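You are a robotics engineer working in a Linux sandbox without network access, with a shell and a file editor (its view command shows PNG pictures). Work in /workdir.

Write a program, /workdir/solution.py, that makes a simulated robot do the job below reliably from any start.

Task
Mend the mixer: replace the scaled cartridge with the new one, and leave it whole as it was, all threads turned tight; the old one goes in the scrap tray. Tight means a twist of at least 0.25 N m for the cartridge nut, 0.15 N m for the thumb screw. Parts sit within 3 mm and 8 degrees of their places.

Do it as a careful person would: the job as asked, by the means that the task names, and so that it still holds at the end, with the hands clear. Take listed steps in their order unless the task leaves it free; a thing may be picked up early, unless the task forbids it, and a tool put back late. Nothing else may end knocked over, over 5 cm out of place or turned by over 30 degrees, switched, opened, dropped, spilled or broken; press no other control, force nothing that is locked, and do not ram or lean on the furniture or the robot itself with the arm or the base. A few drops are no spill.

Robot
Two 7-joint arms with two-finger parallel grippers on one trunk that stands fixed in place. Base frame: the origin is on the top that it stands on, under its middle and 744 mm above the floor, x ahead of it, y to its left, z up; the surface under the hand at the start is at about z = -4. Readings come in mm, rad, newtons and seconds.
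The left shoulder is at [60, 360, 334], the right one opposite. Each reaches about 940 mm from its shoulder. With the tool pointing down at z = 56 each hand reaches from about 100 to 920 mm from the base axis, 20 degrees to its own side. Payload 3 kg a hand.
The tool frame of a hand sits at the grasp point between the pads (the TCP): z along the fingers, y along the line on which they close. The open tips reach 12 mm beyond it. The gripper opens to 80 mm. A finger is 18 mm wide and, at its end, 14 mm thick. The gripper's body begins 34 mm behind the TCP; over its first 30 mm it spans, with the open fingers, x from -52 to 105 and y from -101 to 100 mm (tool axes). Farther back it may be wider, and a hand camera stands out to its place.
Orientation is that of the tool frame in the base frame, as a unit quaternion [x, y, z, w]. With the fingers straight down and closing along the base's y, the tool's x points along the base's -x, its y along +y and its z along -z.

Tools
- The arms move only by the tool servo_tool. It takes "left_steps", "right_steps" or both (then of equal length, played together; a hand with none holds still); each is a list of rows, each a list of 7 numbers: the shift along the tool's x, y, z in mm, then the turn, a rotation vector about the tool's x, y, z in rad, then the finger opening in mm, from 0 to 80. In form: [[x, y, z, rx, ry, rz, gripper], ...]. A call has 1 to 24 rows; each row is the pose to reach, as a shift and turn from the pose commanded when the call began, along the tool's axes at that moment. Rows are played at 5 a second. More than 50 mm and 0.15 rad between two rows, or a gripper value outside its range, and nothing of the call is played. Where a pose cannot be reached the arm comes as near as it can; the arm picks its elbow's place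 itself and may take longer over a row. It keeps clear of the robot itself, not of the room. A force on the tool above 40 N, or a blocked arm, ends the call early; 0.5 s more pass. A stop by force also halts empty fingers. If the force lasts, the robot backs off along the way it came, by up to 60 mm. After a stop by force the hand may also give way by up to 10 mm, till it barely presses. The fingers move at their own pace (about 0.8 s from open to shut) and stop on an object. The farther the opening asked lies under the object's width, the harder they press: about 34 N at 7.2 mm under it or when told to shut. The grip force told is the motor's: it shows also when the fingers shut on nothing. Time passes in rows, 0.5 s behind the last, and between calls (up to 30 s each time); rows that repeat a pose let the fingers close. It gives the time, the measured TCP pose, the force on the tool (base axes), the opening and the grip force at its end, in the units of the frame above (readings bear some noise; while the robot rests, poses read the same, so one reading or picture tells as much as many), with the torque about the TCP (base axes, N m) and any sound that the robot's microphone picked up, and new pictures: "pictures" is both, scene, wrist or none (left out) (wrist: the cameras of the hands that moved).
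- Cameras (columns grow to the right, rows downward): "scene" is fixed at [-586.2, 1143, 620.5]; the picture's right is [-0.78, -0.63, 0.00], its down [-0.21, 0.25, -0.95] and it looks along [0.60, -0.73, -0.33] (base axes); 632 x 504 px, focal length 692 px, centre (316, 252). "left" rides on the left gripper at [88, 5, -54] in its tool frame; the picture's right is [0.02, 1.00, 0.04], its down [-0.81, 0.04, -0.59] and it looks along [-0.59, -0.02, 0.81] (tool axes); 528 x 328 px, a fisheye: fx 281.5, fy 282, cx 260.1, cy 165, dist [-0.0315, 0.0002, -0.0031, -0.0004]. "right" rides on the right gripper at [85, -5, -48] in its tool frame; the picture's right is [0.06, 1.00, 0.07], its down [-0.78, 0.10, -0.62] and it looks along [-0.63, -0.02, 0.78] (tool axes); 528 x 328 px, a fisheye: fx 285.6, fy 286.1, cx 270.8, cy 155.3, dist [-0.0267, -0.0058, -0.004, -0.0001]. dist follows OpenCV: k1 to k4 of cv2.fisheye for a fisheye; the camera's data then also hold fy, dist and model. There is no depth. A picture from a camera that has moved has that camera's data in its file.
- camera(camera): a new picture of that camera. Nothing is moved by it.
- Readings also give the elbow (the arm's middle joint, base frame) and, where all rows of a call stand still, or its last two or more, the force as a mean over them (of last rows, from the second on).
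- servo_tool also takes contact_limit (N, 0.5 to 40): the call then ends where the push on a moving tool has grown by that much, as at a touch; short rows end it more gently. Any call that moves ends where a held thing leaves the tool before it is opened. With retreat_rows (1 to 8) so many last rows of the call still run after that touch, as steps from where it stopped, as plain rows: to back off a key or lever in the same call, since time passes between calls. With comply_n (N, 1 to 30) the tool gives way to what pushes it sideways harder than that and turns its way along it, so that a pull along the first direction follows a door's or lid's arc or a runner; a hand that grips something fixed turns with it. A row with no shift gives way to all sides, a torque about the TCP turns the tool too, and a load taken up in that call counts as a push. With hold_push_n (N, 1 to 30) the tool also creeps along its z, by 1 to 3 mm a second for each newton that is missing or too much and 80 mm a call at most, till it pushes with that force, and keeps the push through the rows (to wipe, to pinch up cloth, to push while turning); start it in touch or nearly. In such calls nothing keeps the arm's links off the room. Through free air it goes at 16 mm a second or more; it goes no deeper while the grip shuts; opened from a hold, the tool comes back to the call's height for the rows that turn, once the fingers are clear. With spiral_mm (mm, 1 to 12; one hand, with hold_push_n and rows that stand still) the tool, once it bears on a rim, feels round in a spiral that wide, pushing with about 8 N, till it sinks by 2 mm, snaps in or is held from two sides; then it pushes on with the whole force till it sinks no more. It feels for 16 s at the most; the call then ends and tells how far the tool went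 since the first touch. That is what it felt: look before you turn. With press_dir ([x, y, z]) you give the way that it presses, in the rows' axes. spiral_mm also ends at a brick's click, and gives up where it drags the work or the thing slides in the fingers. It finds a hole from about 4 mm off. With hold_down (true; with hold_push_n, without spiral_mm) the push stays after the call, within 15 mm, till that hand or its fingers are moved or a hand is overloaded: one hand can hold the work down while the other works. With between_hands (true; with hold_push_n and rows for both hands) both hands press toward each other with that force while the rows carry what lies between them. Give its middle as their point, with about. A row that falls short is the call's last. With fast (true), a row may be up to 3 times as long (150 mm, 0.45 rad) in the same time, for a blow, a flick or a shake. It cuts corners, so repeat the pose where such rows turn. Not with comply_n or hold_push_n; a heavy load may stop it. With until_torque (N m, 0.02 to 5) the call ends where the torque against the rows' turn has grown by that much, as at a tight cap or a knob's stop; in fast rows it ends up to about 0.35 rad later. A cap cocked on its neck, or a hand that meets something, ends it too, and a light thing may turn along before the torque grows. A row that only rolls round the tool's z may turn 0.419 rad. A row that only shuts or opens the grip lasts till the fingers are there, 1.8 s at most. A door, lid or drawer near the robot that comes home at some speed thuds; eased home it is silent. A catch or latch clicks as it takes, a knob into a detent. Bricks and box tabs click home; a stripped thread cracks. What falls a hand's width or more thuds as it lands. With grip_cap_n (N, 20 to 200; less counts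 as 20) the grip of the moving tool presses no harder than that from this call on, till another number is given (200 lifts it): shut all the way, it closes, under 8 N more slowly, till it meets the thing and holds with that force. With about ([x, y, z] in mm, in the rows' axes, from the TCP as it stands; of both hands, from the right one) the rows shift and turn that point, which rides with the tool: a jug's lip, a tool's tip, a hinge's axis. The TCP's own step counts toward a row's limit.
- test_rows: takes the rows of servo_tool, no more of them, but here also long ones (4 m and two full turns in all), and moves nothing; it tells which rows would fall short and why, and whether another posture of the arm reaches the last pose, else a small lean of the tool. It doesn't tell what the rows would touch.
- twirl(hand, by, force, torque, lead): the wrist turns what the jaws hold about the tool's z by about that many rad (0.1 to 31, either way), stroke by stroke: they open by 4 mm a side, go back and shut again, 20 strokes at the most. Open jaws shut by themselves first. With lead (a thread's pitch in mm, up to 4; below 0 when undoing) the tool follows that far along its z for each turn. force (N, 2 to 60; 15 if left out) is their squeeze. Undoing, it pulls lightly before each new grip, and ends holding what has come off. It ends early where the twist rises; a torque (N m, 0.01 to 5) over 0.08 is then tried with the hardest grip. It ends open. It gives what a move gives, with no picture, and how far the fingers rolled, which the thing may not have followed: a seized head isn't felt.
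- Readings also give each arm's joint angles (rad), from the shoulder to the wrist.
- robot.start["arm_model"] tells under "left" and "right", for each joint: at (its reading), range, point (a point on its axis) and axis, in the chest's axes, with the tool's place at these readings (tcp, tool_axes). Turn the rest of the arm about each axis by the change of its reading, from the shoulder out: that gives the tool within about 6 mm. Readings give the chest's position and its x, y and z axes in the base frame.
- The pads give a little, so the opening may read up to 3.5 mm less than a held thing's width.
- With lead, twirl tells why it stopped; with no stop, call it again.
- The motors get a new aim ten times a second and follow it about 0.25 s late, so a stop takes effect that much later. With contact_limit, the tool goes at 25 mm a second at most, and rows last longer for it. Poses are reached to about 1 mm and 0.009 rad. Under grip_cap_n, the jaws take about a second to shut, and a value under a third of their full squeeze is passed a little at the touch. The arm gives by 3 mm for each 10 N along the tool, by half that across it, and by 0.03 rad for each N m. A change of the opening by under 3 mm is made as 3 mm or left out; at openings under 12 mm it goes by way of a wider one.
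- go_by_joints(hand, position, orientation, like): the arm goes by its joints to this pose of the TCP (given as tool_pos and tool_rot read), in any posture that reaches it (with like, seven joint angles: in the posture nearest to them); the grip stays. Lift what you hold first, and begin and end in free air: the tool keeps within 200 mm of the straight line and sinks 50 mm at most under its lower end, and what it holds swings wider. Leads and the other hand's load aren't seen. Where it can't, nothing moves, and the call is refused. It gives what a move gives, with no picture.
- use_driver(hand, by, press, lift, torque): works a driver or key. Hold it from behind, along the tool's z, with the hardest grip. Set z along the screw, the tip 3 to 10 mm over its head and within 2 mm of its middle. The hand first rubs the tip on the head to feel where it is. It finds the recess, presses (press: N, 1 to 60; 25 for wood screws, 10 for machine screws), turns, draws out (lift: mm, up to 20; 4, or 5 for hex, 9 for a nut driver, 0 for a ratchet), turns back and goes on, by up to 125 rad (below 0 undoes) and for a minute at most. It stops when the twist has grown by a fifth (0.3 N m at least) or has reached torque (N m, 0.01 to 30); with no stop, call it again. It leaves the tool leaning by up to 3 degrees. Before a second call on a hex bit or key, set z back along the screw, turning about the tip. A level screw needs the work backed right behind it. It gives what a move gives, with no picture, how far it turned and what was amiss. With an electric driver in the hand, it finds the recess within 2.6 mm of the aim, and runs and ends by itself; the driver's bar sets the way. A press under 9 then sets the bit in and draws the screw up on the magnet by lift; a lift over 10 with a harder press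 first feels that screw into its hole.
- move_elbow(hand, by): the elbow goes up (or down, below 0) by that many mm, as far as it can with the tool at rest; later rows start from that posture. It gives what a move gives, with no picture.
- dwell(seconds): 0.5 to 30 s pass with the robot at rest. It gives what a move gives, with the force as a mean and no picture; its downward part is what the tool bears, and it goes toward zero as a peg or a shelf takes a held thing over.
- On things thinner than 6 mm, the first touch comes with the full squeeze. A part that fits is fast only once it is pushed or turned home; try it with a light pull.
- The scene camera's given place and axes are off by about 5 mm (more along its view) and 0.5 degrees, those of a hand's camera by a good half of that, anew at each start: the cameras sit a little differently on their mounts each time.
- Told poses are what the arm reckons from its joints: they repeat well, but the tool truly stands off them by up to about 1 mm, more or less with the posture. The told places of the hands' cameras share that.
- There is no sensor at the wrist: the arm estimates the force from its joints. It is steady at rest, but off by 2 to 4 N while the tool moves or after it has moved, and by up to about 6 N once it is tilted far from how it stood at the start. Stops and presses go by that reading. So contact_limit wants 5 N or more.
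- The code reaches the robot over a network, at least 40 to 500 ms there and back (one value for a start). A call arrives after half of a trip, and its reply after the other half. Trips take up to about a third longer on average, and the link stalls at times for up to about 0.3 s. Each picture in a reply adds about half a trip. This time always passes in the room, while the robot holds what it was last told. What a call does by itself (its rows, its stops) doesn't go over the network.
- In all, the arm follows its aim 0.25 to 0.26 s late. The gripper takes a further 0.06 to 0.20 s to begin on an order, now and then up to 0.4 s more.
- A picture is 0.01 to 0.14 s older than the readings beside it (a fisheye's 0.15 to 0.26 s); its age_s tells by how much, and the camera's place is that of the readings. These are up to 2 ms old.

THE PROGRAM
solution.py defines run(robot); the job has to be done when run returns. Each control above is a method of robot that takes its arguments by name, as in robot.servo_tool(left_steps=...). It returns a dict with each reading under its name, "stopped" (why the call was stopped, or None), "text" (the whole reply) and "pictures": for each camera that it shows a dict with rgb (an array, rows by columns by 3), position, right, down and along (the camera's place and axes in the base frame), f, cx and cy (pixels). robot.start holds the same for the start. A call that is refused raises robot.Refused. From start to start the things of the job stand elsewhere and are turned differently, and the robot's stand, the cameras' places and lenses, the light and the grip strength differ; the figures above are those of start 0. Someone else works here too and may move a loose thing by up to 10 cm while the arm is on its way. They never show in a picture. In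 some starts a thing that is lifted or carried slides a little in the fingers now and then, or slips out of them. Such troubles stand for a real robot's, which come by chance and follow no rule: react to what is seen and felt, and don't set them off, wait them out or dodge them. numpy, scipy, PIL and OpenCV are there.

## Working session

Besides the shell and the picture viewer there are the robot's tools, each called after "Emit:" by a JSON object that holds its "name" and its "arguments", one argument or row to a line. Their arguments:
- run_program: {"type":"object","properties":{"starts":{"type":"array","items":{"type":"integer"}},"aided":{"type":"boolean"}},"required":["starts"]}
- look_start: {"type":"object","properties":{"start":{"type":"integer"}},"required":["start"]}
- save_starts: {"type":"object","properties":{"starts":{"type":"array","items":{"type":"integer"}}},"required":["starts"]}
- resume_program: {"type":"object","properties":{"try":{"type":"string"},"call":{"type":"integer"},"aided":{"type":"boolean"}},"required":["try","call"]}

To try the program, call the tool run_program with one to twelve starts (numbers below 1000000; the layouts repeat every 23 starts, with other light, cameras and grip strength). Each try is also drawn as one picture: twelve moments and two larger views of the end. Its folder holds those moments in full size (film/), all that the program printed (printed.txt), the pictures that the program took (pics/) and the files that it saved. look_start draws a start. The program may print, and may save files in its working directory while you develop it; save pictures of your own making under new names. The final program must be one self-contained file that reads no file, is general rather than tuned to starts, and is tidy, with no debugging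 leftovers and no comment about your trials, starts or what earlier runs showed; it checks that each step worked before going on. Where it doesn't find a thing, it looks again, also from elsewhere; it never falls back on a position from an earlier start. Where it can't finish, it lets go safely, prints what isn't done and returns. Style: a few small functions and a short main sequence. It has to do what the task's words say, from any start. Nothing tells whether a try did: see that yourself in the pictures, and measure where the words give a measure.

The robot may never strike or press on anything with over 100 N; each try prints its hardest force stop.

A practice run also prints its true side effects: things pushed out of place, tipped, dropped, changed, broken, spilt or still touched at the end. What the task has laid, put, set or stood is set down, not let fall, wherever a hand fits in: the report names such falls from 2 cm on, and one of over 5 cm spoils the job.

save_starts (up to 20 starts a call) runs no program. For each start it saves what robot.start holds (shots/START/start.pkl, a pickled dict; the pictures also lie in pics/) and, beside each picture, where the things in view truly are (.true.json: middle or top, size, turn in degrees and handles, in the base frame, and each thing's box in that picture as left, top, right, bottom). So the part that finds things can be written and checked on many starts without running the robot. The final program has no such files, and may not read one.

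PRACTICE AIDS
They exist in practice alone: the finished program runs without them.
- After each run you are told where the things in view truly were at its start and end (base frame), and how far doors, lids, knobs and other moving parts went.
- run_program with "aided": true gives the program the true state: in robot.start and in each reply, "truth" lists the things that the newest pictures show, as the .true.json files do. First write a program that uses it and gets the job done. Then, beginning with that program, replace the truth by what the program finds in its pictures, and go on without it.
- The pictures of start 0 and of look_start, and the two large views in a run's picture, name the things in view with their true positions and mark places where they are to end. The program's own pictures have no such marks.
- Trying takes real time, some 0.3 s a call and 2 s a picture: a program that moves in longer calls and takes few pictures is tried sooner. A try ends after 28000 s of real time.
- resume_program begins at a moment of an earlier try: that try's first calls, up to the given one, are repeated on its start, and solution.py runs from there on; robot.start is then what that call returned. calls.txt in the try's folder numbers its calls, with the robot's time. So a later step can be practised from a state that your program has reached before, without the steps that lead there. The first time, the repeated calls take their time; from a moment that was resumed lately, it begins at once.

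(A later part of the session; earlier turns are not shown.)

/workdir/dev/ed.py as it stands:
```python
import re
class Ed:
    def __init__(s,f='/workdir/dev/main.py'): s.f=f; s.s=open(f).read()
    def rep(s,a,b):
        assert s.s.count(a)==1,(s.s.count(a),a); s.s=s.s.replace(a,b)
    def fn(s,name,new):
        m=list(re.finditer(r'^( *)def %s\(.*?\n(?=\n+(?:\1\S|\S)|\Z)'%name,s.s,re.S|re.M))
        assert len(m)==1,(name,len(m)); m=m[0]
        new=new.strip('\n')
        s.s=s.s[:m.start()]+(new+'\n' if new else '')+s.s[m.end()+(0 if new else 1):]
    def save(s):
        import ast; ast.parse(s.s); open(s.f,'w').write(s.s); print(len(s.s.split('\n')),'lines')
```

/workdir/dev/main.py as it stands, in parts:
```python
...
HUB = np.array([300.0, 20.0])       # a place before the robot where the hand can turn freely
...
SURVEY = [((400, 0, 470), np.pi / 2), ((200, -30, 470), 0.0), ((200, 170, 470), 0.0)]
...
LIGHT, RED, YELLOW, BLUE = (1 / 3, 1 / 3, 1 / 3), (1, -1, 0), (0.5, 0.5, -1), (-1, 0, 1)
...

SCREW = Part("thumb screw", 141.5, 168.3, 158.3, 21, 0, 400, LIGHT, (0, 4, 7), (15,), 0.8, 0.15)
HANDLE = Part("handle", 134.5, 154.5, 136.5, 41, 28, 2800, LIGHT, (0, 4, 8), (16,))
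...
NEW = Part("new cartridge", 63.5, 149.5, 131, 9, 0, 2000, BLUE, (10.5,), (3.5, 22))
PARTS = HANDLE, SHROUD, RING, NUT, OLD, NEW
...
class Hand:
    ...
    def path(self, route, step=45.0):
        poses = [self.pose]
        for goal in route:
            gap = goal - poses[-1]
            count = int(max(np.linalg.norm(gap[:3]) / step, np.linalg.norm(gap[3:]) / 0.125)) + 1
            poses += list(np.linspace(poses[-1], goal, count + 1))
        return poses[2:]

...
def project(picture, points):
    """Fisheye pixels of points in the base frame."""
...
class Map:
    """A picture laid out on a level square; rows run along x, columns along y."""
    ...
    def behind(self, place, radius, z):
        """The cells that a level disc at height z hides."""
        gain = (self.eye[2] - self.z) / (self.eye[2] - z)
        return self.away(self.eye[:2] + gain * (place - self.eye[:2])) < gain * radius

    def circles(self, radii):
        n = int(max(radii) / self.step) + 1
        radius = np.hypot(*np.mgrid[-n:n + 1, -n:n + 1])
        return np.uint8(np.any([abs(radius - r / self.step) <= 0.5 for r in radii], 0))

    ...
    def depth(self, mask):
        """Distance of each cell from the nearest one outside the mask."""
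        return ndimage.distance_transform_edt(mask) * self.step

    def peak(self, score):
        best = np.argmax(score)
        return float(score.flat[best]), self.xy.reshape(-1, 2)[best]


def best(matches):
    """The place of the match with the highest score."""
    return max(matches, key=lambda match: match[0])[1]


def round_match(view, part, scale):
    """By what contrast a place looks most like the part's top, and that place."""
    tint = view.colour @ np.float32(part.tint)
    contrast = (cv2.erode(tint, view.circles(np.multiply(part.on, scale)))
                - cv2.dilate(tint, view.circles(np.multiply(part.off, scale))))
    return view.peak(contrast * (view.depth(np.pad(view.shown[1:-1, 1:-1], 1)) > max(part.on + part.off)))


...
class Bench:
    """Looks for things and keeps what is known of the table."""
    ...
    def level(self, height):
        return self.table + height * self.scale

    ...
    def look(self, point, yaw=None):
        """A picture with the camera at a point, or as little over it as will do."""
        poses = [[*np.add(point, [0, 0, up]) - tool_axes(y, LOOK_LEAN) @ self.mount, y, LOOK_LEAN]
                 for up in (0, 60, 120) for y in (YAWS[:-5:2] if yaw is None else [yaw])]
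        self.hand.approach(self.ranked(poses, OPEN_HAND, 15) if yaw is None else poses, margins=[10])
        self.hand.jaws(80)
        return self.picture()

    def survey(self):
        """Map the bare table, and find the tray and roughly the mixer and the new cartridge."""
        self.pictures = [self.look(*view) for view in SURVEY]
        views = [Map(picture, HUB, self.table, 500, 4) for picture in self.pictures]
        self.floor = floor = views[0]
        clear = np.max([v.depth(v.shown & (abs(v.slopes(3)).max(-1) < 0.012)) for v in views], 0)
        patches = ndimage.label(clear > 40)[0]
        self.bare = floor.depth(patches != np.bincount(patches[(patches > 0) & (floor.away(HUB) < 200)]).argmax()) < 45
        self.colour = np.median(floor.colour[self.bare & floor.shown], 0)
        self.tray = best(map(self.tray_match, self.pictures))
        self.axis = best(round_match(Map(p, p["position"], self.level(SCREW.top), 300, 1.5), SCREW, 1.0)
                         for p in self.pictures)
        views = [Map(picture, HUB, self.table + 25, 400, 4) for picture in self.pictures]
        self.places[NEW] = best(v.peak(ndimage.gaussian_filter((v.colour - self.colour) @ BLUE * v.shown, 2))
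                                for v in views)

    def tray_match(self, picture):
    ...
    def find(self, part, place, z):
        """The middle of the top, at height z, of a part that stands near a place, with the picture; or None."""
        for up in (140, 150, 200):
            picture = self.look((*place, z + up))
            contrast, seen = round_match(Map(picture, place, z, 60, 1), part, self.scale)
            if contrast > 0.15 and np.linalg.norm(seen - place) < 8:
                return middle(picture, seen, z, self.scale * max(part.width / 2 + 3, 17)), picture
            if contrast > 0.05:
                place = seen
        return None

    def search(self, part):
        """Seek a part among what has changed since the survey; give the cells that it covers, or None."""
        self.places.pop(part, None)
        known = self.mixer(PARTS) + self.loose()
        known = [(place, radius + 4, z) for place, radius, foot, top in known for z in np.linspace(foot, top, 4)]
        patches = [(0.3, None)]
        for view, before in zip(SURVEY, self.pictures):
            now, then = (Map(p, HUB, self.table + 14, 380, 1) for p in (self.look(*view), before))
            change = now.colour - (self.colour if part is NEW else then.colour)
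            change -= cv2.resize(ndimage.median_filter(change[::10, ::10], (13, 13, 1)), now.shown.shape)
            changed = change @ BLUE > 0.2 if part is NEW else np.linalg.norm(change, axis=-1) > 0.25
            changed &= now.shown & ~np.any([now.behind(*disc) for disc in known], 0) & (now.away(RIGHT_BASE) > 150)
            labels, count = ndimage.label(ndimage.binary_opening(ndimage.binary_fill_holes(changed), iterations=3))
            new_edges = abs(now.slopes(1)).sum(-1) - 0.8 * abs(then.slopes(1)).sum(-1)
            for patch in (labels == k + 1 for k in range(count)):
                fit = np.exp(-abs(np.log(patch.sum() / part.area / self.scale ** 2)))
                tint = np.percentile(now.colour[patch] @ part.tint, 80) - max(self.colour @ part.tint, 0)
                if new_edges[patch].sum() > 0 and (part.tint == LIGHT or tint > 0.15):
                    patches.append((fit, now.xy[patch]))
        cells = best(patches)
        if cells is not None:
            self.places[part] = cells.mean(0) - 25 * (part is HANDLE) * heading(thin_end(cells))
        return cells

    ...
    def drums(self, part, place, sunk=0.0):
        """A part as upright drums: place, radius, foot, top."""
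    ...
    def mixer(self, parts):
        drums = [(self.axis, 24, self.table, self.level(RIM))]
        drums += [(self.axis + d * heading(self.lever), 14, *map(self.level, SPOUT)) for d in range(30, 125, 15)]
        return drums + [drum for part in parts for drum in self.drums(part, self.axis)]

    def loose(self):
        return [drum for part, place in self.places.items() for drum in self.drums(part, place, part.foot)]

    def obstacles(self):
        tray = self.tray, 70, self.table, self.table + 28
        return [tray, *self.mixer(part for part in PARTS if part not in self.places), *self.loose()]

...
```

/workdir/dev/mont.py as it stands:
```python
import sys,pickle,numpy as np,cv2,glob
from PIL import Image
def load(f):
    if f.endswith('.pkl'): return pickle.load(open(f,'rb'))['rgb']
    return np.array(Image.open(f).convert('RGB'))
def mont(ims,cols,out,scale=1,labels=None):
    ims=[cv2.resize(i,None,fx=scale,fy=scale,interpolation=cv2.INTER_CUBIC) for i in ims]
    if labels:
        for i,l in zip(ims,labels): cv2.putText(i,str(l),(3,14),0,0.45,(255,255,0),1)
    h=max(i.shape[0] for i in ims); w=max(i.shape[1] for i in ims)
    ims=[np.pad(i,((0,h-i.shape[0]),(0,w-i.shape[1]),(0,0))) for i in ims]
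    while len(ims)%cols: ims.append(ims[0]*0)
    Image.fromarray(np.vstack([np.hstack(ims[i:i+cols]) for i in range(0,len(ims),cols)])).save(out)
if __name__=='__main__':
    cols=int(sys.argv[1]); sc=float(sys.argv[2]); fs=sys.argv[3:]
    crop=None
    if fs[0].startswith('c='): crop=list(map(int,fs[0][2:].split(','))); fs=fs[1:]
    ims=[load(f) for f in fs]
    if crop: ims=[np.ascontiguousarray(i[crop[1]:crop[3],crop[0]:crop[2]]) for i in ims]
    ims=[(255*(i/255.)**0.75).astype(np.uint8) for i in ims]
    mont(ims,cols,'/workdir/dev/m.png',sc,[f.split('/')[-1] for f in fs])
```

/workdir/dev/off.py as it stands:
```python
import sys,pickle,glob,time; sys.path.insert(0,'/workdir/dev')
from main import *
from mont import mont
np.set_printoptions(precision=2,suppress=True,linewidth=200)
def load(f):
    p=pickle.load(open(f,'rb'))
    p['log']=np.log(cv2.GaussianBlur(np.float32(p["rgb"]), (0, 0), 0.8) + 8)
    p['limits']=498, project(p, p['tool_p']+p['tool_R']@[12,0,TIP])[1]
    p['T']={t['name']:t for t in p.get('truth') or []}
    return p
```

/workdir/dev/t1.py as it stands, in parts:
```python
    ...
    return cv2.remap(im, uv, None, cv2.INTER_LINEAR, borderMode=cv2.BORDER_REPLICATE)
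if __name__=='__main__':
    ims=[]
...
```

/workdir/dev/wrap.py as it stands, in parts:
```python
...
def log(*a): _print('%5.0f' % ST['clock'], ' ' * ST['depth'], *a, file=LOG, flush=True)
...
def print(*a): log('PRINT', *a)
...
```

```bash
cd /workdir && sed -n '/STEP 9/,$p' runs/043_start131/log.txt | cut -c1-190 | head -24; echo; sed -n '/STEP 6/,$p' runs/043_start126/log.txt | cut -c1-190 | head -5; echo; sed -n '/STEP 8/,$p' runs/043_start121/log.txt | cut -c1-190 | head -40; grep -hE -A1 "STOP .*left the tool" runs/0{21,24,27,43}*/log.txt | grep -v INJ | cut -c1-130; python3 dev/mont.py 3 1 $(ls runs/043_start131/p*new* | head -2) runs/043_start131/film/$(ls runs/043_start131/film | sed -n 10p)
```

```text
  418  STEP 9 refit new cartridge call 226
  418    find new cartridge, [104.0 160.0], 83.95
  425     round_match -> (0.18, [97.0 155.0]) p22
  430     round_match -> (0.23, [95.0 155.0]) p23
  430      -> ([95.1 154.5], {}) 
  430      TRUE [96.0, 155.0, 37.0] yaw 40.0 tilt 0 err [-0.88 -0.50]
  430    bar_angle -> 0.68 
  438      approach -> [95.1 154.5 57.7 -0.40 0.00] tests 2
  440      TROUBLE in straddle the fingers met something [96.1 154.6 91.5 -0.40 0.00] open 44.3 call 242 
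  440  PRINT refit new cartridge: the fingers met something
  440  recover new cartridge
  442    find new cartridge, [95.1 154.5], 83.95
  447     round_match -> (0.23, [96.1 155.5]) p24
  447      -> ([94.6 154.4], {}) 
  447      TRUE [96.0, 155.0, 37.0] yaw 40.0 tilt 0 err [-1.38 -0.62]
  447    bar_angle -> 0.70 
  478      approach -> [94.6 154.4 57.7 -0.20 0.00] tests 68
  481      TROUBLE in straddle the fingers met something [94.3 154.6 91.4 -0.20 0.00] open 44.0 call 319 
  481  PRINT refit new cartridge: the fingers met something
  481  recover new cartridge
  483    find new cartridge, [94.6 154.4], 83.95
  488     round_match -> (0.21, [95.6 154.4]) p25
  488      -> ([94.5 154.5], {}) 
  488      TRUE [96.0, 155.0, 37.0] yaw 40.0 tilt 0 err [-1.50 -0.50]

  326  STEP 6 unscrew cartridge nut call 204
  336   TROUBLE in unscrew a pose is out of reach [149.9 194.4 114.5 0.97 -0.00] open 56.2 call 212 
  336  PRINT unscrew cartridge nut: a pose is out of reach
  336  recover cartridge nut
  347   TROUBLE in unscrew a pose is out of reach [148.6 194.6 113.5 0.98 0.00] open 55.9 call 221 

  396  STEP 8 scrap scaled cartridge call 247
  402   find_tray -> [195.0 -70.0] 
  413   TRUE held scaled cartridge [202.0, 166.0, 108.0] yaw -99.0 tilt 0 [62.0, 153.0] rel [4.40 1.19 20.3] [202.6 167.2 128.2 2.00 -0.18] p22
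  418     STOP stopped in row 21 (right hand): the held thing left the tool; the commanded pose is now the measured one
  418     NOTE ['heard: thud']
  418     TROUBLE in approach the held thing left the tool [208.4 67.3 200.2 2.60 -0.18] open 0.0 call 260 
  418  PRINT scrap scaled cartridge: the held thing left the tool
  418  recover scaled cartridge
  420   search scaled cartridge
  438     -> <3085 at [366.2 95.6] way -54> 
  438     TRUE FELL scaled cartridge [391.0, 97.0, 13.0] yaw 80.0 tilt 90 [-8.0, 34.0]
  444   find_tray -> [195.0 -67.0] 
  444    find scaled cartridge, [366.2 95.6], 86.56
  451     round_match -> (-0.00, [306.2 35.6]) p27
  454     round_match -> (-0.00, [306.2 35.6]) p28
  458     round_match -> (-0.00, [306.2 35.6]) p29
  458      TRUE [391.0, 97.0, 13.0] yaw 80.0 tilt 90 err None
  458    search scaled cartridge
  474      -> <3072 at [367.3 95.7] way -72> 
  474      TRUE FELL scaled cartridge [391.0, 97.0, 13.0] yaw 80.0 tilt 90 [-8.0, 34.0]
  474    find scaled cartridge, [367.3 95.7], 86.56
  484     round_match -> (-0.00, [307.3 35.7]) p33
  487     round_match -> (-0.00, [307.3 35.7]) p34
  490     round_match -> (-0.00, [307.3 35.7]) p35
  490      TRUE [391.0, 97.0, 13.0] yaw 80.0 tilt 90 err None
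  490    stand_up scaled cartridge, <3072 at [367.3 95.7] way -72>
  492        TROUBLE in approach no way to reach it [312.2 92.8 200.4 3.20 0.50] open 43.9 call 318 
  492  PRINT scrap scaled cartridge: no way to reach it
  492  recover scaled cartridge
  500   find_tray -> [195.0 -70.0] 
  500    find scaled cartridge, [367.3 95.7], 86.56
  508     round_match -> (-0.00, [307.3 35.7]) p37
  511     round_match -> (-0.00, [307.3 35.7]) p38
  515     round_match -> (-0.00, [307.3 35.7]) p39
  515      TRUE [391.0, 97.0, 13.0] yaw 80.0 tilt 90 err None
  515    search scaled cartridge
  531      -> <3025 at [367.2 95.3] way -70> 
  531      TRUE FELL scaled cartridge [391.0, 97.0, 13.0] yaw 80.0 tilt 90 [-8.0, 34.0]
  531    find scaled cartridge, [367.2 95.3], 86.56
  541     round_match -> (-0.00, [307.2 35.3]) p43
  186    STOP stopped in row 3 (right hand): the held thing left the tool; the commanded pose is now the measured one
  186    NOTE ['heard: thud']
--
  272    STOP stopped in row 6 (right hand): the held thing left the tool; the commanded pose is now the measured one
  272    NOTE ['heard: thud']
--
  735    STOP stopped in row 7 (right hand): the held thing left the tool; the commanded pose is now the measured one
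  735    TROUBLE in fetch stopped in row 7 (right hand): the held thing left the tool; the commanded pose is now the measured one 
--
  206     STOP stopped in row 4 (right hand): the held thing left the tool; the commanded pose is now the measured one
  206     TROUBLE in approach the held thing left the tool [193.9 86.4 215.3 2.39 -0.00] open 20.1 call 123 
--
  384    STOP stopped in row 9 (right hand): the held thing left the tool; the commanded pose is now the measured one
  384    TROUBLE in lift the held thing left the tool [176.4 93.1 192.5 2.00 0.00] open 20.1 call 225 
--
  267     STOP stopped in row 1 (right hand): the held thing left the tool; the commanded pose is now the measured one
  267     TROUBLE in lower the held thing left the tool [335.1 -60.1 53.4 2.00 -0.00] open 22.8 call 151 
--
  436     STOP stopped in row 5 (right hand): the held thing left the tool; the commanded pose is now the measured one
  436     TROUBLE in lift the held thing left the tool [361.6 203.1 115.3 0.24 -0.00] open 0.0 call 277 
--
  255     TROUBLE in approach the held thing left the tool [140.3 164.7 175.5 2.00 0.00] open 0.0 call 143 
--
  346     TROUBLE in approach the held thing left the tool [242.8 -7.9 174.3 2.00 -0.01] open 0.0 call 199 
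--
  231     TROUBLE in approach the held thing left the tool [148.7 212.3 175.1 2.72 0.00] open 20.8 call 125 
--
  491     TROUBLE in approach the held thing left the tool [180.0 36.8 189.1 1.66 -0.00] open 0.0 call 253 
--
  340     TROUBLE in approach the held thing left the tool [202.4 167.0 193.3 2.00 0.00] open 0.0 call 215 
--
  418     STOP stopped in row 21 (right hand): the held thing left the tool; the commanded pose is now the measured one
  418     NOTE ['heard: thud']
--
  182     TROUBLE in approach the held thing left the tool [356.1 7.9 123.6 2.41 -0.00] open 0.0 call 116 
--
  516    TROUBLE in approach the held thing left the tool [339.2 -191.9 219.2 0.67 -0.00] open 0.0 call 554 
--
  338     TROUBLE in approach the held thing left the tool [173.6 91.7 153.2 2.60 -0.53] open 14.6 call 223 
--
  438      TROUBLE in approach the held thing left the tool [148.1 230.1 90.9 2.39 -0.35] open 0.0 call 331 
--
  604    TROUBLE in approach the held thing left the tool [318.7 92.8 181.4 2.17 -0.01] open 0.0 call 370 
--
  178     TROUBLE in approach the held thing left the tool [149.3 194.4 167.4 2.75 -0.00] open 19.6 call 117 
--
  272     TROUBLE in approach the held thing left the tool [150.2 194.9 160.7 2.00 -0.00] open 0.0 call 172 
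--
  170     TROUBLE in approach the held thing left the tool [175.0 -4.50 160.5 2.54 -0.00] open 19.5 call 115 
--
  258     TROUBLE in approach the held thing left the tool [175.3 -4.30 136.5 2.00 0.00] open 13.3 call 169 
--
  392     TROUBLE in approach the held thing left the tool [175.1 -4.30 177.4 2.00 0.00] open 0.0 call 256 
--
  518    TROUBLE in approach the held thing left the tool [131.9 188.3 107.7 2.34 0.00] open 0.0 call 334 
--
  176     TROUBLE in approach the held thing left the tool [273.0 79.5 179.9 2.61 -0.00] open 0.0 call 116 
--
  248     TROUBLE in approach the held thing left the tool [368.0 -55.9 184.4 2.20 0.00] open 0.0 call 158 
--
  375     TROUBLE in approach the held thing left the tool [207.1 83.6 189.7 2.00 -0.00] open 0.0 call 241 
--
  507    TROUBLE in approach the held thing left the tool [234.5 286.6 210.5 3.07 -0.00] open 0.0 call 355 
--
  390     TROUBLE in approach the held thing left the tool [205.3 47.8 171.5 2.14 -0.00] open 0.0 call 220 
--
  542    TROUBLE in approach the held thing left the tool [183.0 78.2 38.3 2.00 -0.00] open 0.0 call 303 
--
  748    TROUBLE in approach the held thing left the tool [420.5 44.4 41.2 2.00 0.00] open 0.0 call 411 
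```

View /workdir/dev/m.png

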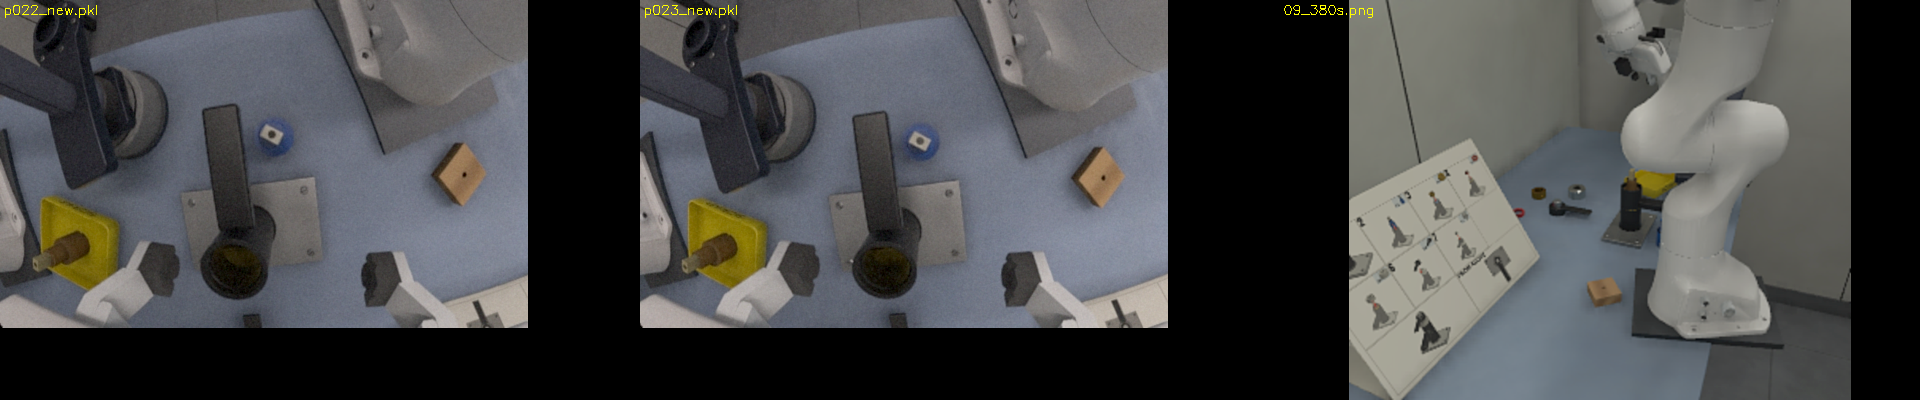

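```bash
cd /workdir && ls runs/043_start124 | grep ring; ls runs/043_start125 | grep -E "ring|again"; ls dev/*.png | head -40; python3 - <<'EOF'
import sys; sys.path.insert(0,'dev')
from off import *
ims=[];lab=[]
for f in sorted(glob.glob('runs/043_start12[45]/p*ring*.pkl')+glob.glob('runs/027_start1*/p*ring*.pkl')):
    p=load(f); t=p['T'].get('limiter ring')
    if not t: continue
    u,v=project(p,np.array(t['centre'])).astype(int)
    ims.append(np.ascontiguousarray(p['rgb'][max(v-50,0):v+50,u-50:u+50])); lab.append(str(t['yaw'])); print(t)
mont(ims[:5],5,'dev/m.png',3,lab)
EOF
```

```text
p042_ring.pkl
p029_ring.pkl
p034_again.pkl
search030_limiter-ring.st
dev/m.png
dev/m1.png
dev/ov0.png
dev/ov1.png
dev/ov2.png
dev/ov3.png
{'name': 'limiter ring', 'centre': [416.0, 33.0, 0.0], 'size': [32.0, 32.0, 9.0], 'yaw': -93.0, 'tilt': 0, 'foot_top_z': [-4.0, 5.0]}
{'name': 'limiter ring', 'centre': [348.0, -209.0, 1.0], 'size': [31.0, 31.0, 9.0], 'yaw': -96.0, 'tilt': 0, 'foot_top_z': [-4.0, 5.0]}
{'name': 'limiter ring', 'centre': [429.0, 47.0, 2.0], 'size': [34.0, 34.0, 9.0], 'yaw': -104.0, 'tilt': 0, 'foot_top_z': [-3.0, 6.0]}
{'name': 'limiter ring', 'centre': [467.0, 20.0, -1.0], 'size': [31.0, 31.0, 9.0], 'yaw': -90.0, 'tilt': 0, 'foot_top_z': [-5.0, 3.0]}
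{'name': 'limiter ring', 'centre': [344.0, 113.0, 0.0], 'size': [34.0, 34.0, 9.0], 'yaw': -80.0, 'tilt': 0, 'foot_top_z': [-4.0, 5.0]}
```

View /workdir/dev/m.png

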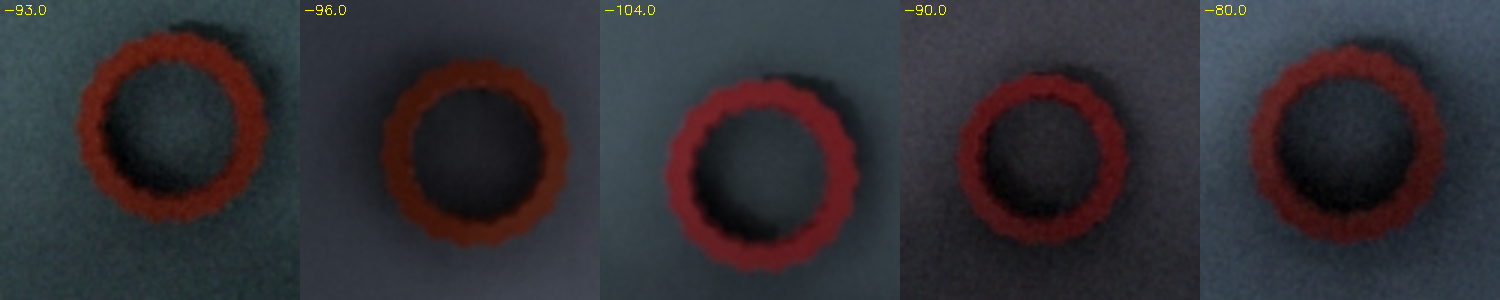

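View /workdir/start0/pics/000_scene.png

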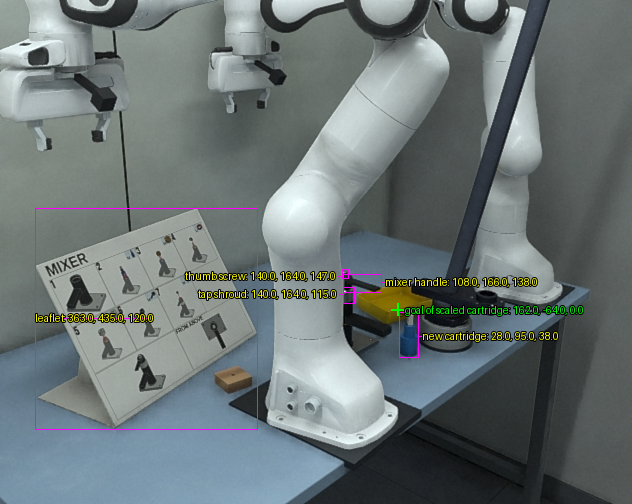

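```bash
cd /workdir && sed -n '/STEP 7/,$p' runs/043_start116/log.txt | cut -c1-170 | grep -v round_match | head -52; for s in 115 128 130 122; do grep -B1 "TRUE FELL" runs/043_start$s/log.txt | cut -c1-130 | head -14 | tail -5; done; python3 dev/mont.py 3 1 $(ls runs/043_start116/p*search* | head -3) $(ls runs/043_start119/p*search* | head -6 | tail -3) runs/043_start121/p028* $(ls runs/043_start122/p*again* | tail -1) $(ls runs/043_start128/p*again* | tail -1)
```

```text
  329  STEP 7 take_off cartridge nut call 188
  339   TRUE held cartridge nut [164.0, 116.0, 103.0] yaw 120.0 tilt 0 [94.0, 112.0] rel [-0.34 0.08 15.9] [164.2 115.7 119.0 2.00 0.00] p15
  339     INJECT cartridge nut row 16 of 24 at [211.1 41.6 174.6]
  346     STOP INJECTED: the held thing left the tool
  346     TROUBLE in approach the held thing left the tool [242.8 -7.9 174.3 2.00 -0.01] open 0.0 call 199 
  346  PRINT take_off cartridge nut: the held thing left the tool
  346  recover cartridge nut
  349   search cartridge nut
  366     -> <3024 at [626.5 183.3] way 33> 
  366     TRUE FELL cartridge nut [630.0, 184.0, 12.0] yaw -145.0 tilt 90 [-9.0, 33.0]
  366  TRUE done cartridge nut [630.0, 184.0, 12.0] yaw -145.0 tilt 90 [-9.0, 33.0] rel [-510.2 13.3 142.6] [251.6 170.0 383.1 0.00 0.50] p19
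  366  STEP 8 scrap scaled cartridge call 213
  372   find_tray -> [177.0 -106.0] 
  383   TRUE held scaled cartridge [164.0, 116.0, 96.0] yaw -97.0 tilt 0 [55.0, 136.0] rel [9.4 -0.42 15.9] [164.2 115.7 114.6 2.40 -0.55] p21
  396    lower -> 3.47 
  400   TRUE set scaled cartridge [177.0, -106.0, 39.0] yaw -16.0 tilt 0 [-2.0, 80.0] rel [35.9 0.41 58.7] [176.8 -106.2 107.9 3.80 -0.55] p22
  411   find_tray -> [177.0 -106.0] 
  411  TRUE done scaled cartridge [177.0, -106.0, 39.0] yaw -16.0 tilt 0 [-2.0, 80.0] rel [-85.8 0.79 265.2] [212.9 -69.0 313.1 0.80 0.50] p24
  411  STEP 9 refit new cartridge call 237
  411    find new cartridge, [164.0 248.0], 76.05
  417      -> ([162.8 251.0], {}) 
  417      TRUE [163.0, 251.0, 35.0] yaw 145.0 tilt 0 err [-0.25 0.00]
  417    bar_angle -> 2.55 
  437      approach -> [162.8 251.0 54.4 2.20 -0.60] tests 20
  441    TRUE held new cartridge [164.0, 251.0, 35.0] yaw 145.0 tilt 0 [-6.0, 76.0] rel [12.0 -0.06 16.4] [162.8 251.0 54.4 2.20 -0.60] p26
  447      ELBOW [293.0, -367.2, 562.0] [-0.382, 0.702, 1.328, 2.267, -0.18, 1.002, -1.934]
  455     lower -> 0.97 
  458    TRUE set new cartridge [340.0, -156.0, 35.0] yaw -112.0 tilt 0 [-6.0, 76.0] rel [40.0 0.00 57.2] [339.5 -155.8 105.4 4.00 -0.60] p27
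  458    find new cartridge, [340.0 -156.0], 76.05
  466      ELBOW [-119.2, -203.9, 559.0] [-0.363, -0.812, 1.449, 2.597, 0.438, 1.014, -1.372]
  468      ELBOW [-89.1, -173.1, 557.0] [-0.546, -0.764, 1.669, 2.681, 0.515, 0.785, -1.403]
  469      -> ([339.1 -156.0], {}) 
  469      TRUE [340.0, -156.0, 35.0] yaw -112.0 tilt 0 err [-0.88 0.00]
  469    bar_angle -> 1.20 
  482    TRUE held new cartridge [340.0, -156.0, 35.0] yaw -111.0 tilt 0 [-6.0, 76.0] rel [-0.34 -0.60 35.2] [339.1 -156.0 70.5 1.20 0.00] p29
  496    ELBOW [-36.0, -216.8, 611.0] [-0.511, -0.422, 1.902, 2.403, 0.649, 0.703, -0.56]
  500   lower -> 0.53 
  504     ELBOW [38.9, -216.1, 625.9] [-1.049, -0.237, 2.435, 2.44, 0.304, 0.538, -0.319]
  515    lower -> 0.31 
  516   feel -> 0.31 
  516  TRUE done new cartridge [165.0, 116.0, 96.0] yaw -97.0 tilt 0 [55.0, 136.0] rel [-0.52 -0.79 81.6] [164.2 115.7 178.2 2.00 0.00] p30
  516  STEP 10 refit cartridge nut call 310
  516    find cartridge nut, [626.5 183.3], 12.60
  522      ELBOW [161.0, -114.1, 524.1] [-1.787, -0.73, 2.548, 1.669, -0.01, 0.506, -2.238]
  530      ELBOW [184.2, -138.1, 538.8] [-1.951, -0.654, 2.74, 1.665, -0.26, 0.534, -2.087]
  533      TRUE [630.0, 184.0, 12.0] yaw -145.0 tilt 90 err None
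  533    search cartridge nut
  556      -> <2069 at [638.5 184.0] way 47> 
  556      TRUE FELL cartridge nut [630.0, 184.0, 12.0] yaw -145.0 tilt 90 [-9.0, 33.0]
  556    find cartridge nut, [638.5 184.0], 12.60
  566      STOP stopped in row 6 (right hand): the force on the tool passed its limit at 40 N (the readings are from after the stop); th
  566      TROUBLE in approach stopped in row 6 (right hand): the force on the tool passed its limit at 40 N (t [585.1 181.2 193.0 3.20 0.50] open 79.6 call 344 
  278     -> <1346 at [119.9 116.7] way -20> 
  278     TRUE FELL shroud [141.0, 165.0, 116.0] yaw -94.0 tilt 0 [104.0, 128.0]
--
  536     -> <1958 at [174.0 238.2] way 61> 
  536     TRUE FELL new cartridge [183.0, 247.0, 13.0] yaw 150.0 tilt 90 [-10.0, 36.0]
--
  565      -> <1972 at [174.0 238.2] way 60> 
  377   search cartridge nut
  392     TRUE FELL cartridge nut [187.0, 107.0, 113.0] yaw -7.0 tilt 0 [103.0, 123.0]
--
  529     -> <990 at [206.8 388.8] way 3> 
  529     TRUE FELL new cartridge [227.0, 422.0, 10.0] yaw 141.0 tilt 90 [-16.0, 36.0]
--
  616      -> <2833 at [531.2 -183.9] way -66> 
  616      TRUE FELL new cartridge [534.0, -193.0, 13.0] yaw -158.0 tilt 90 [-10.0, 36.0]
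--
  668      -> <2858 at [531.5 -184.2] way -67> 
```

View /workdir/dev/m.png

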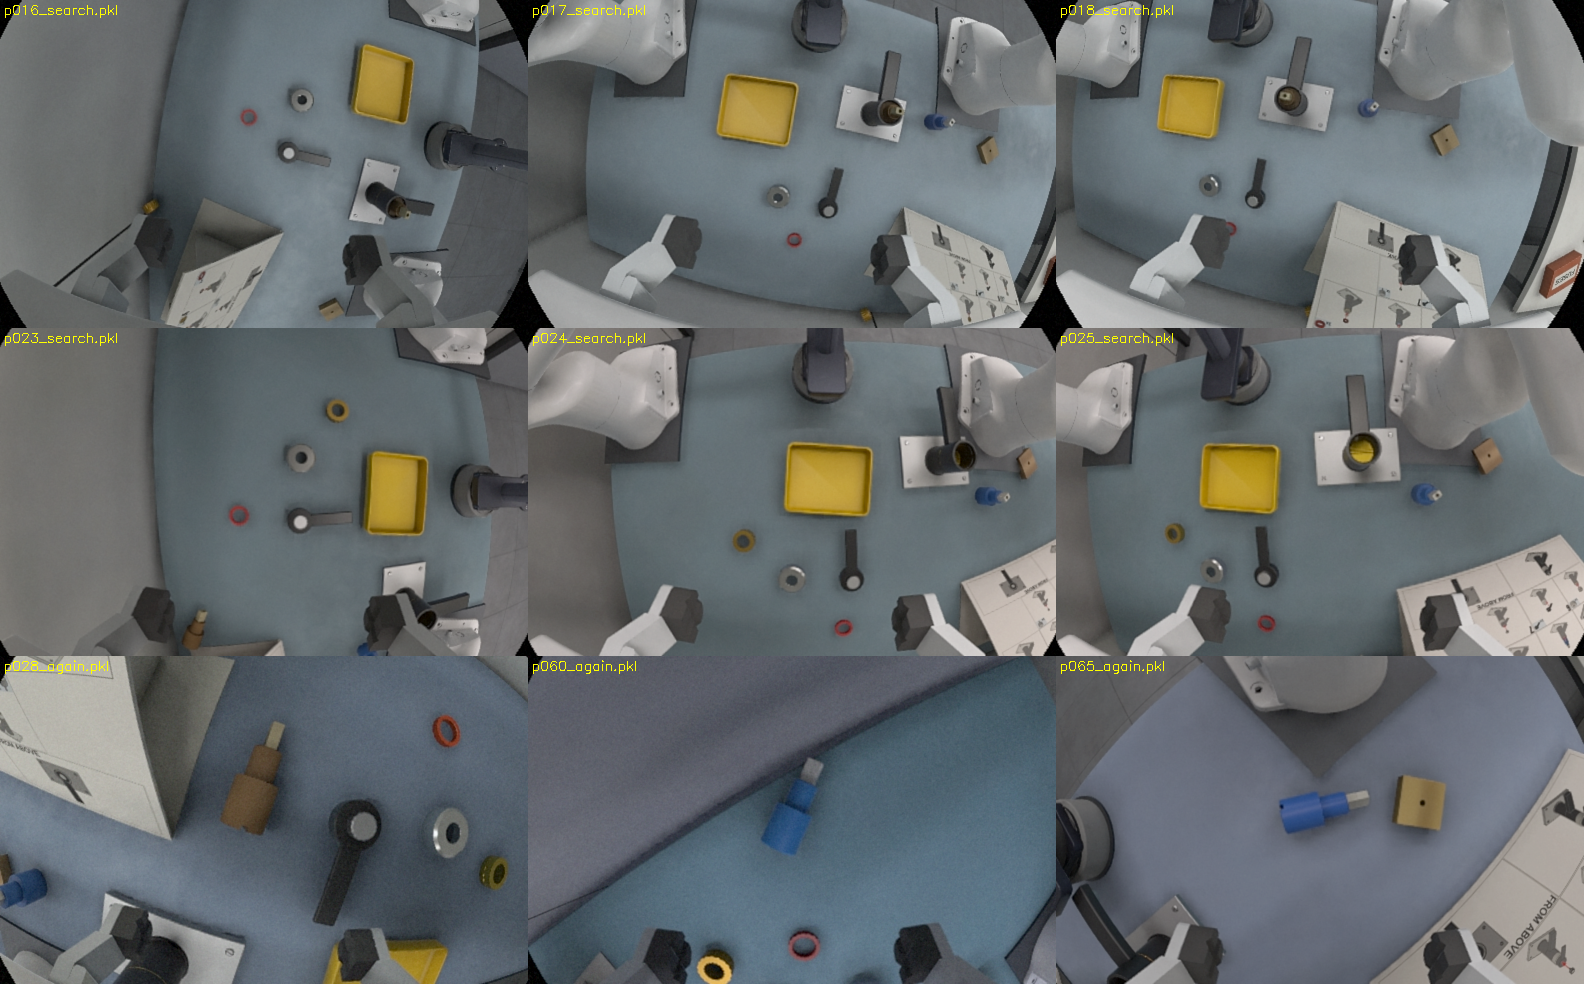

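```bash
cd /workdir && cp dev/main.py dev/main_v3.py && cat > /tmp/e.py <<'EOF'
import sys; sys.path.insert(0,'/workdir/dev')
from ed import Ed
e=Ed()
e.fn('round_match','''
def round_contrast(view, part, scale):
    """By what contrast each place looks like the middle of the part's top."""
    tint = view.colour @ np.float32(part.tint)
    contrast = (cv2.erode(tint, view.circles(np.multiply(part.on, scale)))
                - cv2.dilate(tint, view.circles(np.multiply(part.off, scale))))
    return contrast * (view.depth(np.pad(view.shown[1:-1, 1:-1], 1)) > max(part.on + part.off))
''')
e.rep('''        self.axis = best(round_match(Map(p, p["position"], self.level(SCREW.top), 300, 1.5), SCREW, 1.0)
                         for p in self.pictures)
        views = [Map(picture, HUB, self.table + 25, 400, 4) for picture in self.pictures]
        self.places[NEW] = best(v.peak(ndimage.gaussian_filter((v.colour - self.colour) @ BLUE * v.shown, 2))
                                for v in views)
''','''        views = [Map(p, p["position"], self.level(SCREW.top), 300, 1.5) for p in self.pictures]
        self.axis = best(view.peak(round_contrast(view, SCREW, 1.0)) for view in views)
        self.places[NEW] = best(view.peak(score) for view, score in (self.likeness(p, NEW) for p in self.pictures))

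    def likeness(self, picture, part):
        """A map of the whole table and how much each place is like a part: in colour, or in shape if it is grey."""
        view = Map(picture, HUB, self.level(min(part.top - part.foot, 22) + 12 * (part is HANDLE)), 480, 1.5)
        if part.tint == LIGHT:
            return view, round_contrast(view, part, self.scale)
        tint = (view.colour @ part.tint - max(self.colour @ part.tint, 0)).clip(0) * view.shown
        return view, ndimage.gaussian_filter(tint, 8 / view.step)
''')
e.rep('''            contrast, seen = round_match(Map(picture, place, z, 60, 1), part, self.scale)
''','''            view = Map(picture, place, z, 60, 1)
            contrast, seen = view.peak(round_contrast(view, part, self.scale))
''')
e.fn('search','''
    def search(self, part):
        """Seek a part all over the table, leaving out the known things and what was like it in the survey."""
        known = self.mixer(PARTS) + self.loose(other for other in self.places if other is not part)
        known = [(place, radius + 4, z) for place, radius, foot, top in known for z in np.linspace(foot, top, 4)]
        matches = []
        for spot, before in zip(SURVEY, self.pictures):
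            view, score = self.likeness(self.look(*spot), part)
            if part is not NEW:
                score -= ndimage.maximum_filter(self.likeness(before, part)[1], 7).clip(0)
            matches.append(view.peak(score * ~np.any([view.behind(*disc) for disc in known], 0)))
        self.places[part] = best(matches)
        return matches
''')
e.rep('''    def loose(self):
        return [drum for part, place in self.places.items() for drum in self.drums(part, place, part.foot)]
''','''    def loose(self, parts):
        return [drum for part in parts for drum in self.drums(part, self.places[part], part.foot)]
''')
e.rep("*self.loose()]","*self.loose(self.places)]")
e.save()
EOF
python3 /tmp/e.py; cat > dev/ts.py <<'EOF'
from off import *
import os
from multiprocessing import Pool
P={p.name:p for p in (SCREW,*PARTS)}
def one(f):
    s=pickle.load(open(f,'rb')); d=os.path.dirname(f); n=s['n']
    fs=[g for k in (1,2,3) for g in glob.glob(d+'/p%03d_*'%(n+k))]
    if len(fs)<3 or not all('search' in g for g in fs): return ''
    pics=[load(g) for g in fs]; T={}
    for p in pics: T.update(p['T'])
    out=f[14:].replace('search','')[:28].ljust(29)
    tr={part:next((t for k,t in T.items() if part.name in k),None) for part in PARTS}
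    for part in PARTS:
        b=Bench.__new__(Bench); b.__dict__.update(s['bench'])
        b.places={q:np.array(T['thumb screw']['centre'][:2] if q is HANDLE and 'thumb screw' in T else t['centre'][:2]) for q,t in tr.items() if t and t['centre'][2]<70}
        if part not in b.places: continue
        true=b.places[part]
        for p in b.pictures: p['log']=np.log(cv2.GaussianBlur(np.float32(p["rgb"]), (0, 0), 0.8) + 8)
        it=iter(pics); b.look=lambda *a: next(it)
        m=b.search(part); good=max([sc for sc,pl in m if np.linalg.norm(pl-true)<40]+[0]); bad=max([(sc,tuple(pl)) for sc,pl in m if np.linalg.norm(pl-true)>=40]+[(0,0)])
        out+=' %s %.2f/%.2f%s'%(part.name[:4],good,bad[0],'!!%s'%np.round(bad[1]) if bad[0]>=good else '')
    return out
if __name__=='__main__':
    fs=[]
    for d in sorted(sum((glob.glob('/workdir/runs/%s_*'%a) for a in sys.argv[1:]),[])):
        seen={}
        for f in sorted(glob.glob(d+'/search*.st')): seen.setdefault(f.split('_')[-1],f)
        fs+=list(seen.values())
    with Pool(6) as p:
        for o in p.imap(one,fs):
            if o: print(o)
EOF
cd dev && time python3 ts.py 027 043
```

```text
741 lines
027_start128/010_shroud.st    hand 0.79/0.00 shro 0.26/0.00 new  0.80/0.00
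043_start115/011_shroud.st    hand 0.55/0.00 new  0.70/0.00
043_start116/015_cartridge-n  hand 0.62/0.00 shro 0.26/0.00 limi 0.21/0.02 cart 0.79/0.03 new  0.50/0.08
043_start119/008_handle.st    new  0.73/0.02
043_start119/022_scaled-cart  hand 0.83/0.00 shro 0.46/0.00 limi 0.32/0.09 cart 0.58/0.00 scal 0.00/0.29!![480.  41.] new  0.78/0.02
043_start121/015_cartridge-n  hand 0.72/0.00 shro 0.36/0.00 limi 0.24/0.02 new  0.67/0.02
043_start121/022_scaled-cart  hand 0.74/0.00 shro 0.31/0.00 limi 0.00/0.25!![364. 101.] cart 0.59/0.48 scal 0.26/0.00 new  0.65/0.02multiprocessing.pool.RemoteTraceback: 
"""
Traceback (most recent call last):
  File "/workdir/dev/ts.py", line 20, in one
    m=b.search(part); good=max([sc for sc,pl in m if np.linalg.norm(pl-true)<40]+[0]); bad=max([(sc,tuple(pl)) for sc,pl in m if np.linalg.norm(pl-true)>=40]+[(0,0)])
                                                                                           ~~~^^^^^^^^^^^^^^^^^^^^^^^^^^^^^^^^^^^^^^^^^^^^^^^^^^^^^^^^^^^^^^^^^^^^^^^^
TypeError: '>' not supported between instances of 'int' and 'tuple'
"""

The above exception was the direct cause of the following exception:

Traceback (most recent call last):
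  File "/workdir/dev/ts.py", line 30, in <module>
    for o in p.imap(one,fs):
             ~~~~~~^^^^^^^^
TypeError: '>' not supported between instances of 'int' and 'tuple'

real	0m31.308s
user	0m57.656s
sys	0m3.792s
```

```bash
cd /workdir && cat > /tmp/e.py <<'EOF'
import sys; sys.path.insert(0,'/workdir/dev')
from ed import Ed
e=Ed()
e.fn('likeness','''
    def likeness(self, picture, part, known=()):
        """A map of the table, and how like a part each place is: in colour, or in shape if the part is grey."""
        view = Map(picture, HUB, self.level(min(part.top - part.foot, 20) + 12 * (part is HANDLE)), 480, 1.5)
        for place, radius, foot, top in known:
            for z in np.linspace(foot, top, 4):
                view.shown &= ~view.behind(place, radius + 4, z)
        if part.tint == LIGHT:
            return view, round_contrast(view, part, self.scale)
        tint = (view.colour @ part.tint - max(self.colour @ part.tint, 0)).clip(0) * view.shown
        return view, ndimage.gaussian_filter(tint, 6 / view.step)
''')
e.fn('search','''
    def search(self, part):
        """Seek a part all over the table, leaving out the known things and what was like it in the survey."""
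        known, matches = self.mixer(PARTS) + self.loose(set(self.places) - {part}), []
        for spot, before in zip(SURVEY, self.pictures):
            view, score = self.likeness(self.look(*spot), part, known)
            if part is not NEW:
                score -= ndimage.maximum_filter(self.likeness(before, part)[1], 7).clip(0)
            matches.append(view.peak(score))
        self.places[part] = best(matches)
        return matches
''')
e.save()
EOF
python3 /tmp/e.py; cd dev; sed -i 's/+\[(0,0)\])/+[(0,(0,0))])/' ts.py;  time python3 ts.py 027 043
```

```text
742 lines
027_start128/010_shroud.st    hand 0.79/0.00 shro 0.30/0.00 new  0.94/0.00
043_start115/011_shroud.st    hand 0.55/0.00 new  0.79/0.00
043_start116/015_cartridge-n  hand 0.62/0.00 shro 0.22/0.00 limi 0.25/0.01 cart 0.93/0.03 new  0.58/0.10
043_start119/008_handle.st    new  0.79/0.02
043_start119/022_scaled-cart  hand 0.83/0.00 shro 0.46/0.00 limi 0.38/0.04 cart 0.68/0.00 scal 0.00/0.21!![478.  36.] new  0.86/0.03
043_start121/015_cartridge-n  hand 0.72/0.00 shro 0.40/0.00 limi 0.29/0.01 new  0.76/0.02
043_start121/022_scaled-cart  hand 0.74/0.00 shro 0.43/0.00 limi 0.31/0.23 cart 0.69/0.00 scal 0.27/0.00 new  0.73/0.03
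043_start122/008_handle.st    hand 0.87/0.00 new  0.82/0.00
043_start122/030_new-cartrid  hand 0.88/0.01 shro 0.47/0.00 limi 0.34/0.01 cart 0.40/0.08 scal 0.24/0.00 new  0.79/0.04
043_start124/018_scaled-cart  hand 0.66/0.00 shro 0.36/0.00 limi 0.35/0.03 cart 0.67/0.00 new  0.83/0.05
043_start124/028_new-cartrid  hand 0.69/0.00 shro 0.36/0.00 limi 0.35/0.05 cart 0.65/0.00 scal 0.25/0.00 new  0.82/0.09
043_start125/030_limiter-rin  hand 0.52/0.00 shro 0.24/0.00 limi 0.30/0.00 scal 0.15/0.00
043_start126/008_handle.st    new  0.94/0.03
043_start126/016_limiter-rin  hand 0.91/0.00 shro 0.25/0.00 new  0.90/0.02
043_start128/008_handle.st    new  0.98/0.00
043_start128/016_limiter-rin  hand 0.83/0.00 shro 0.25/0.00 new  0.98/0.00
043_start128/023_cartridge-n  hand 0.75/0.00 shro 0.25/0.00 limi 0.44/0.00 new  0.96/0.00
043_start128/035_new-cartrid  hand 0.75/0.00 shro 0.28/0.00 limi 0.43/0.00 cart 0.40/0.08 scal 0.12/0.14!![ 342. -178.] new  0.83/0.05
043_start130/008_handle.st    new  1.24/0.07
043_start130/014_shroud.st    hand 0.79/0.00 shro 0.41/0.00 new  1.26/0.07
043_start130/022_cartridge-n  hand 0.76/0.00 shro 0.51/0.00 limi 0.23/0.01 new  1.23/0.06
043_start130/034_new-cartrid  hand 0.75/0.00 shro 0.43/0.00 limi 0.24/0.02 cart 0.71/0.00 scal 0.30/0.00 new  0.89/1.03!![204. 389.]
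043_start136/016_cartridge-n  hand 0.51/0.00 shro 0.30/0.00 limi 0.28/0.02 cart 0.43/0.00 new  0.84/0.00
043_start136/039_limiter-rin  hand 0.52/0.00 shro 0.25/0.00 limi 0.27/0.02 scal 0.21/0.00
real	1m0.724s
user	1m55.818s
sys	0m3.511s
```

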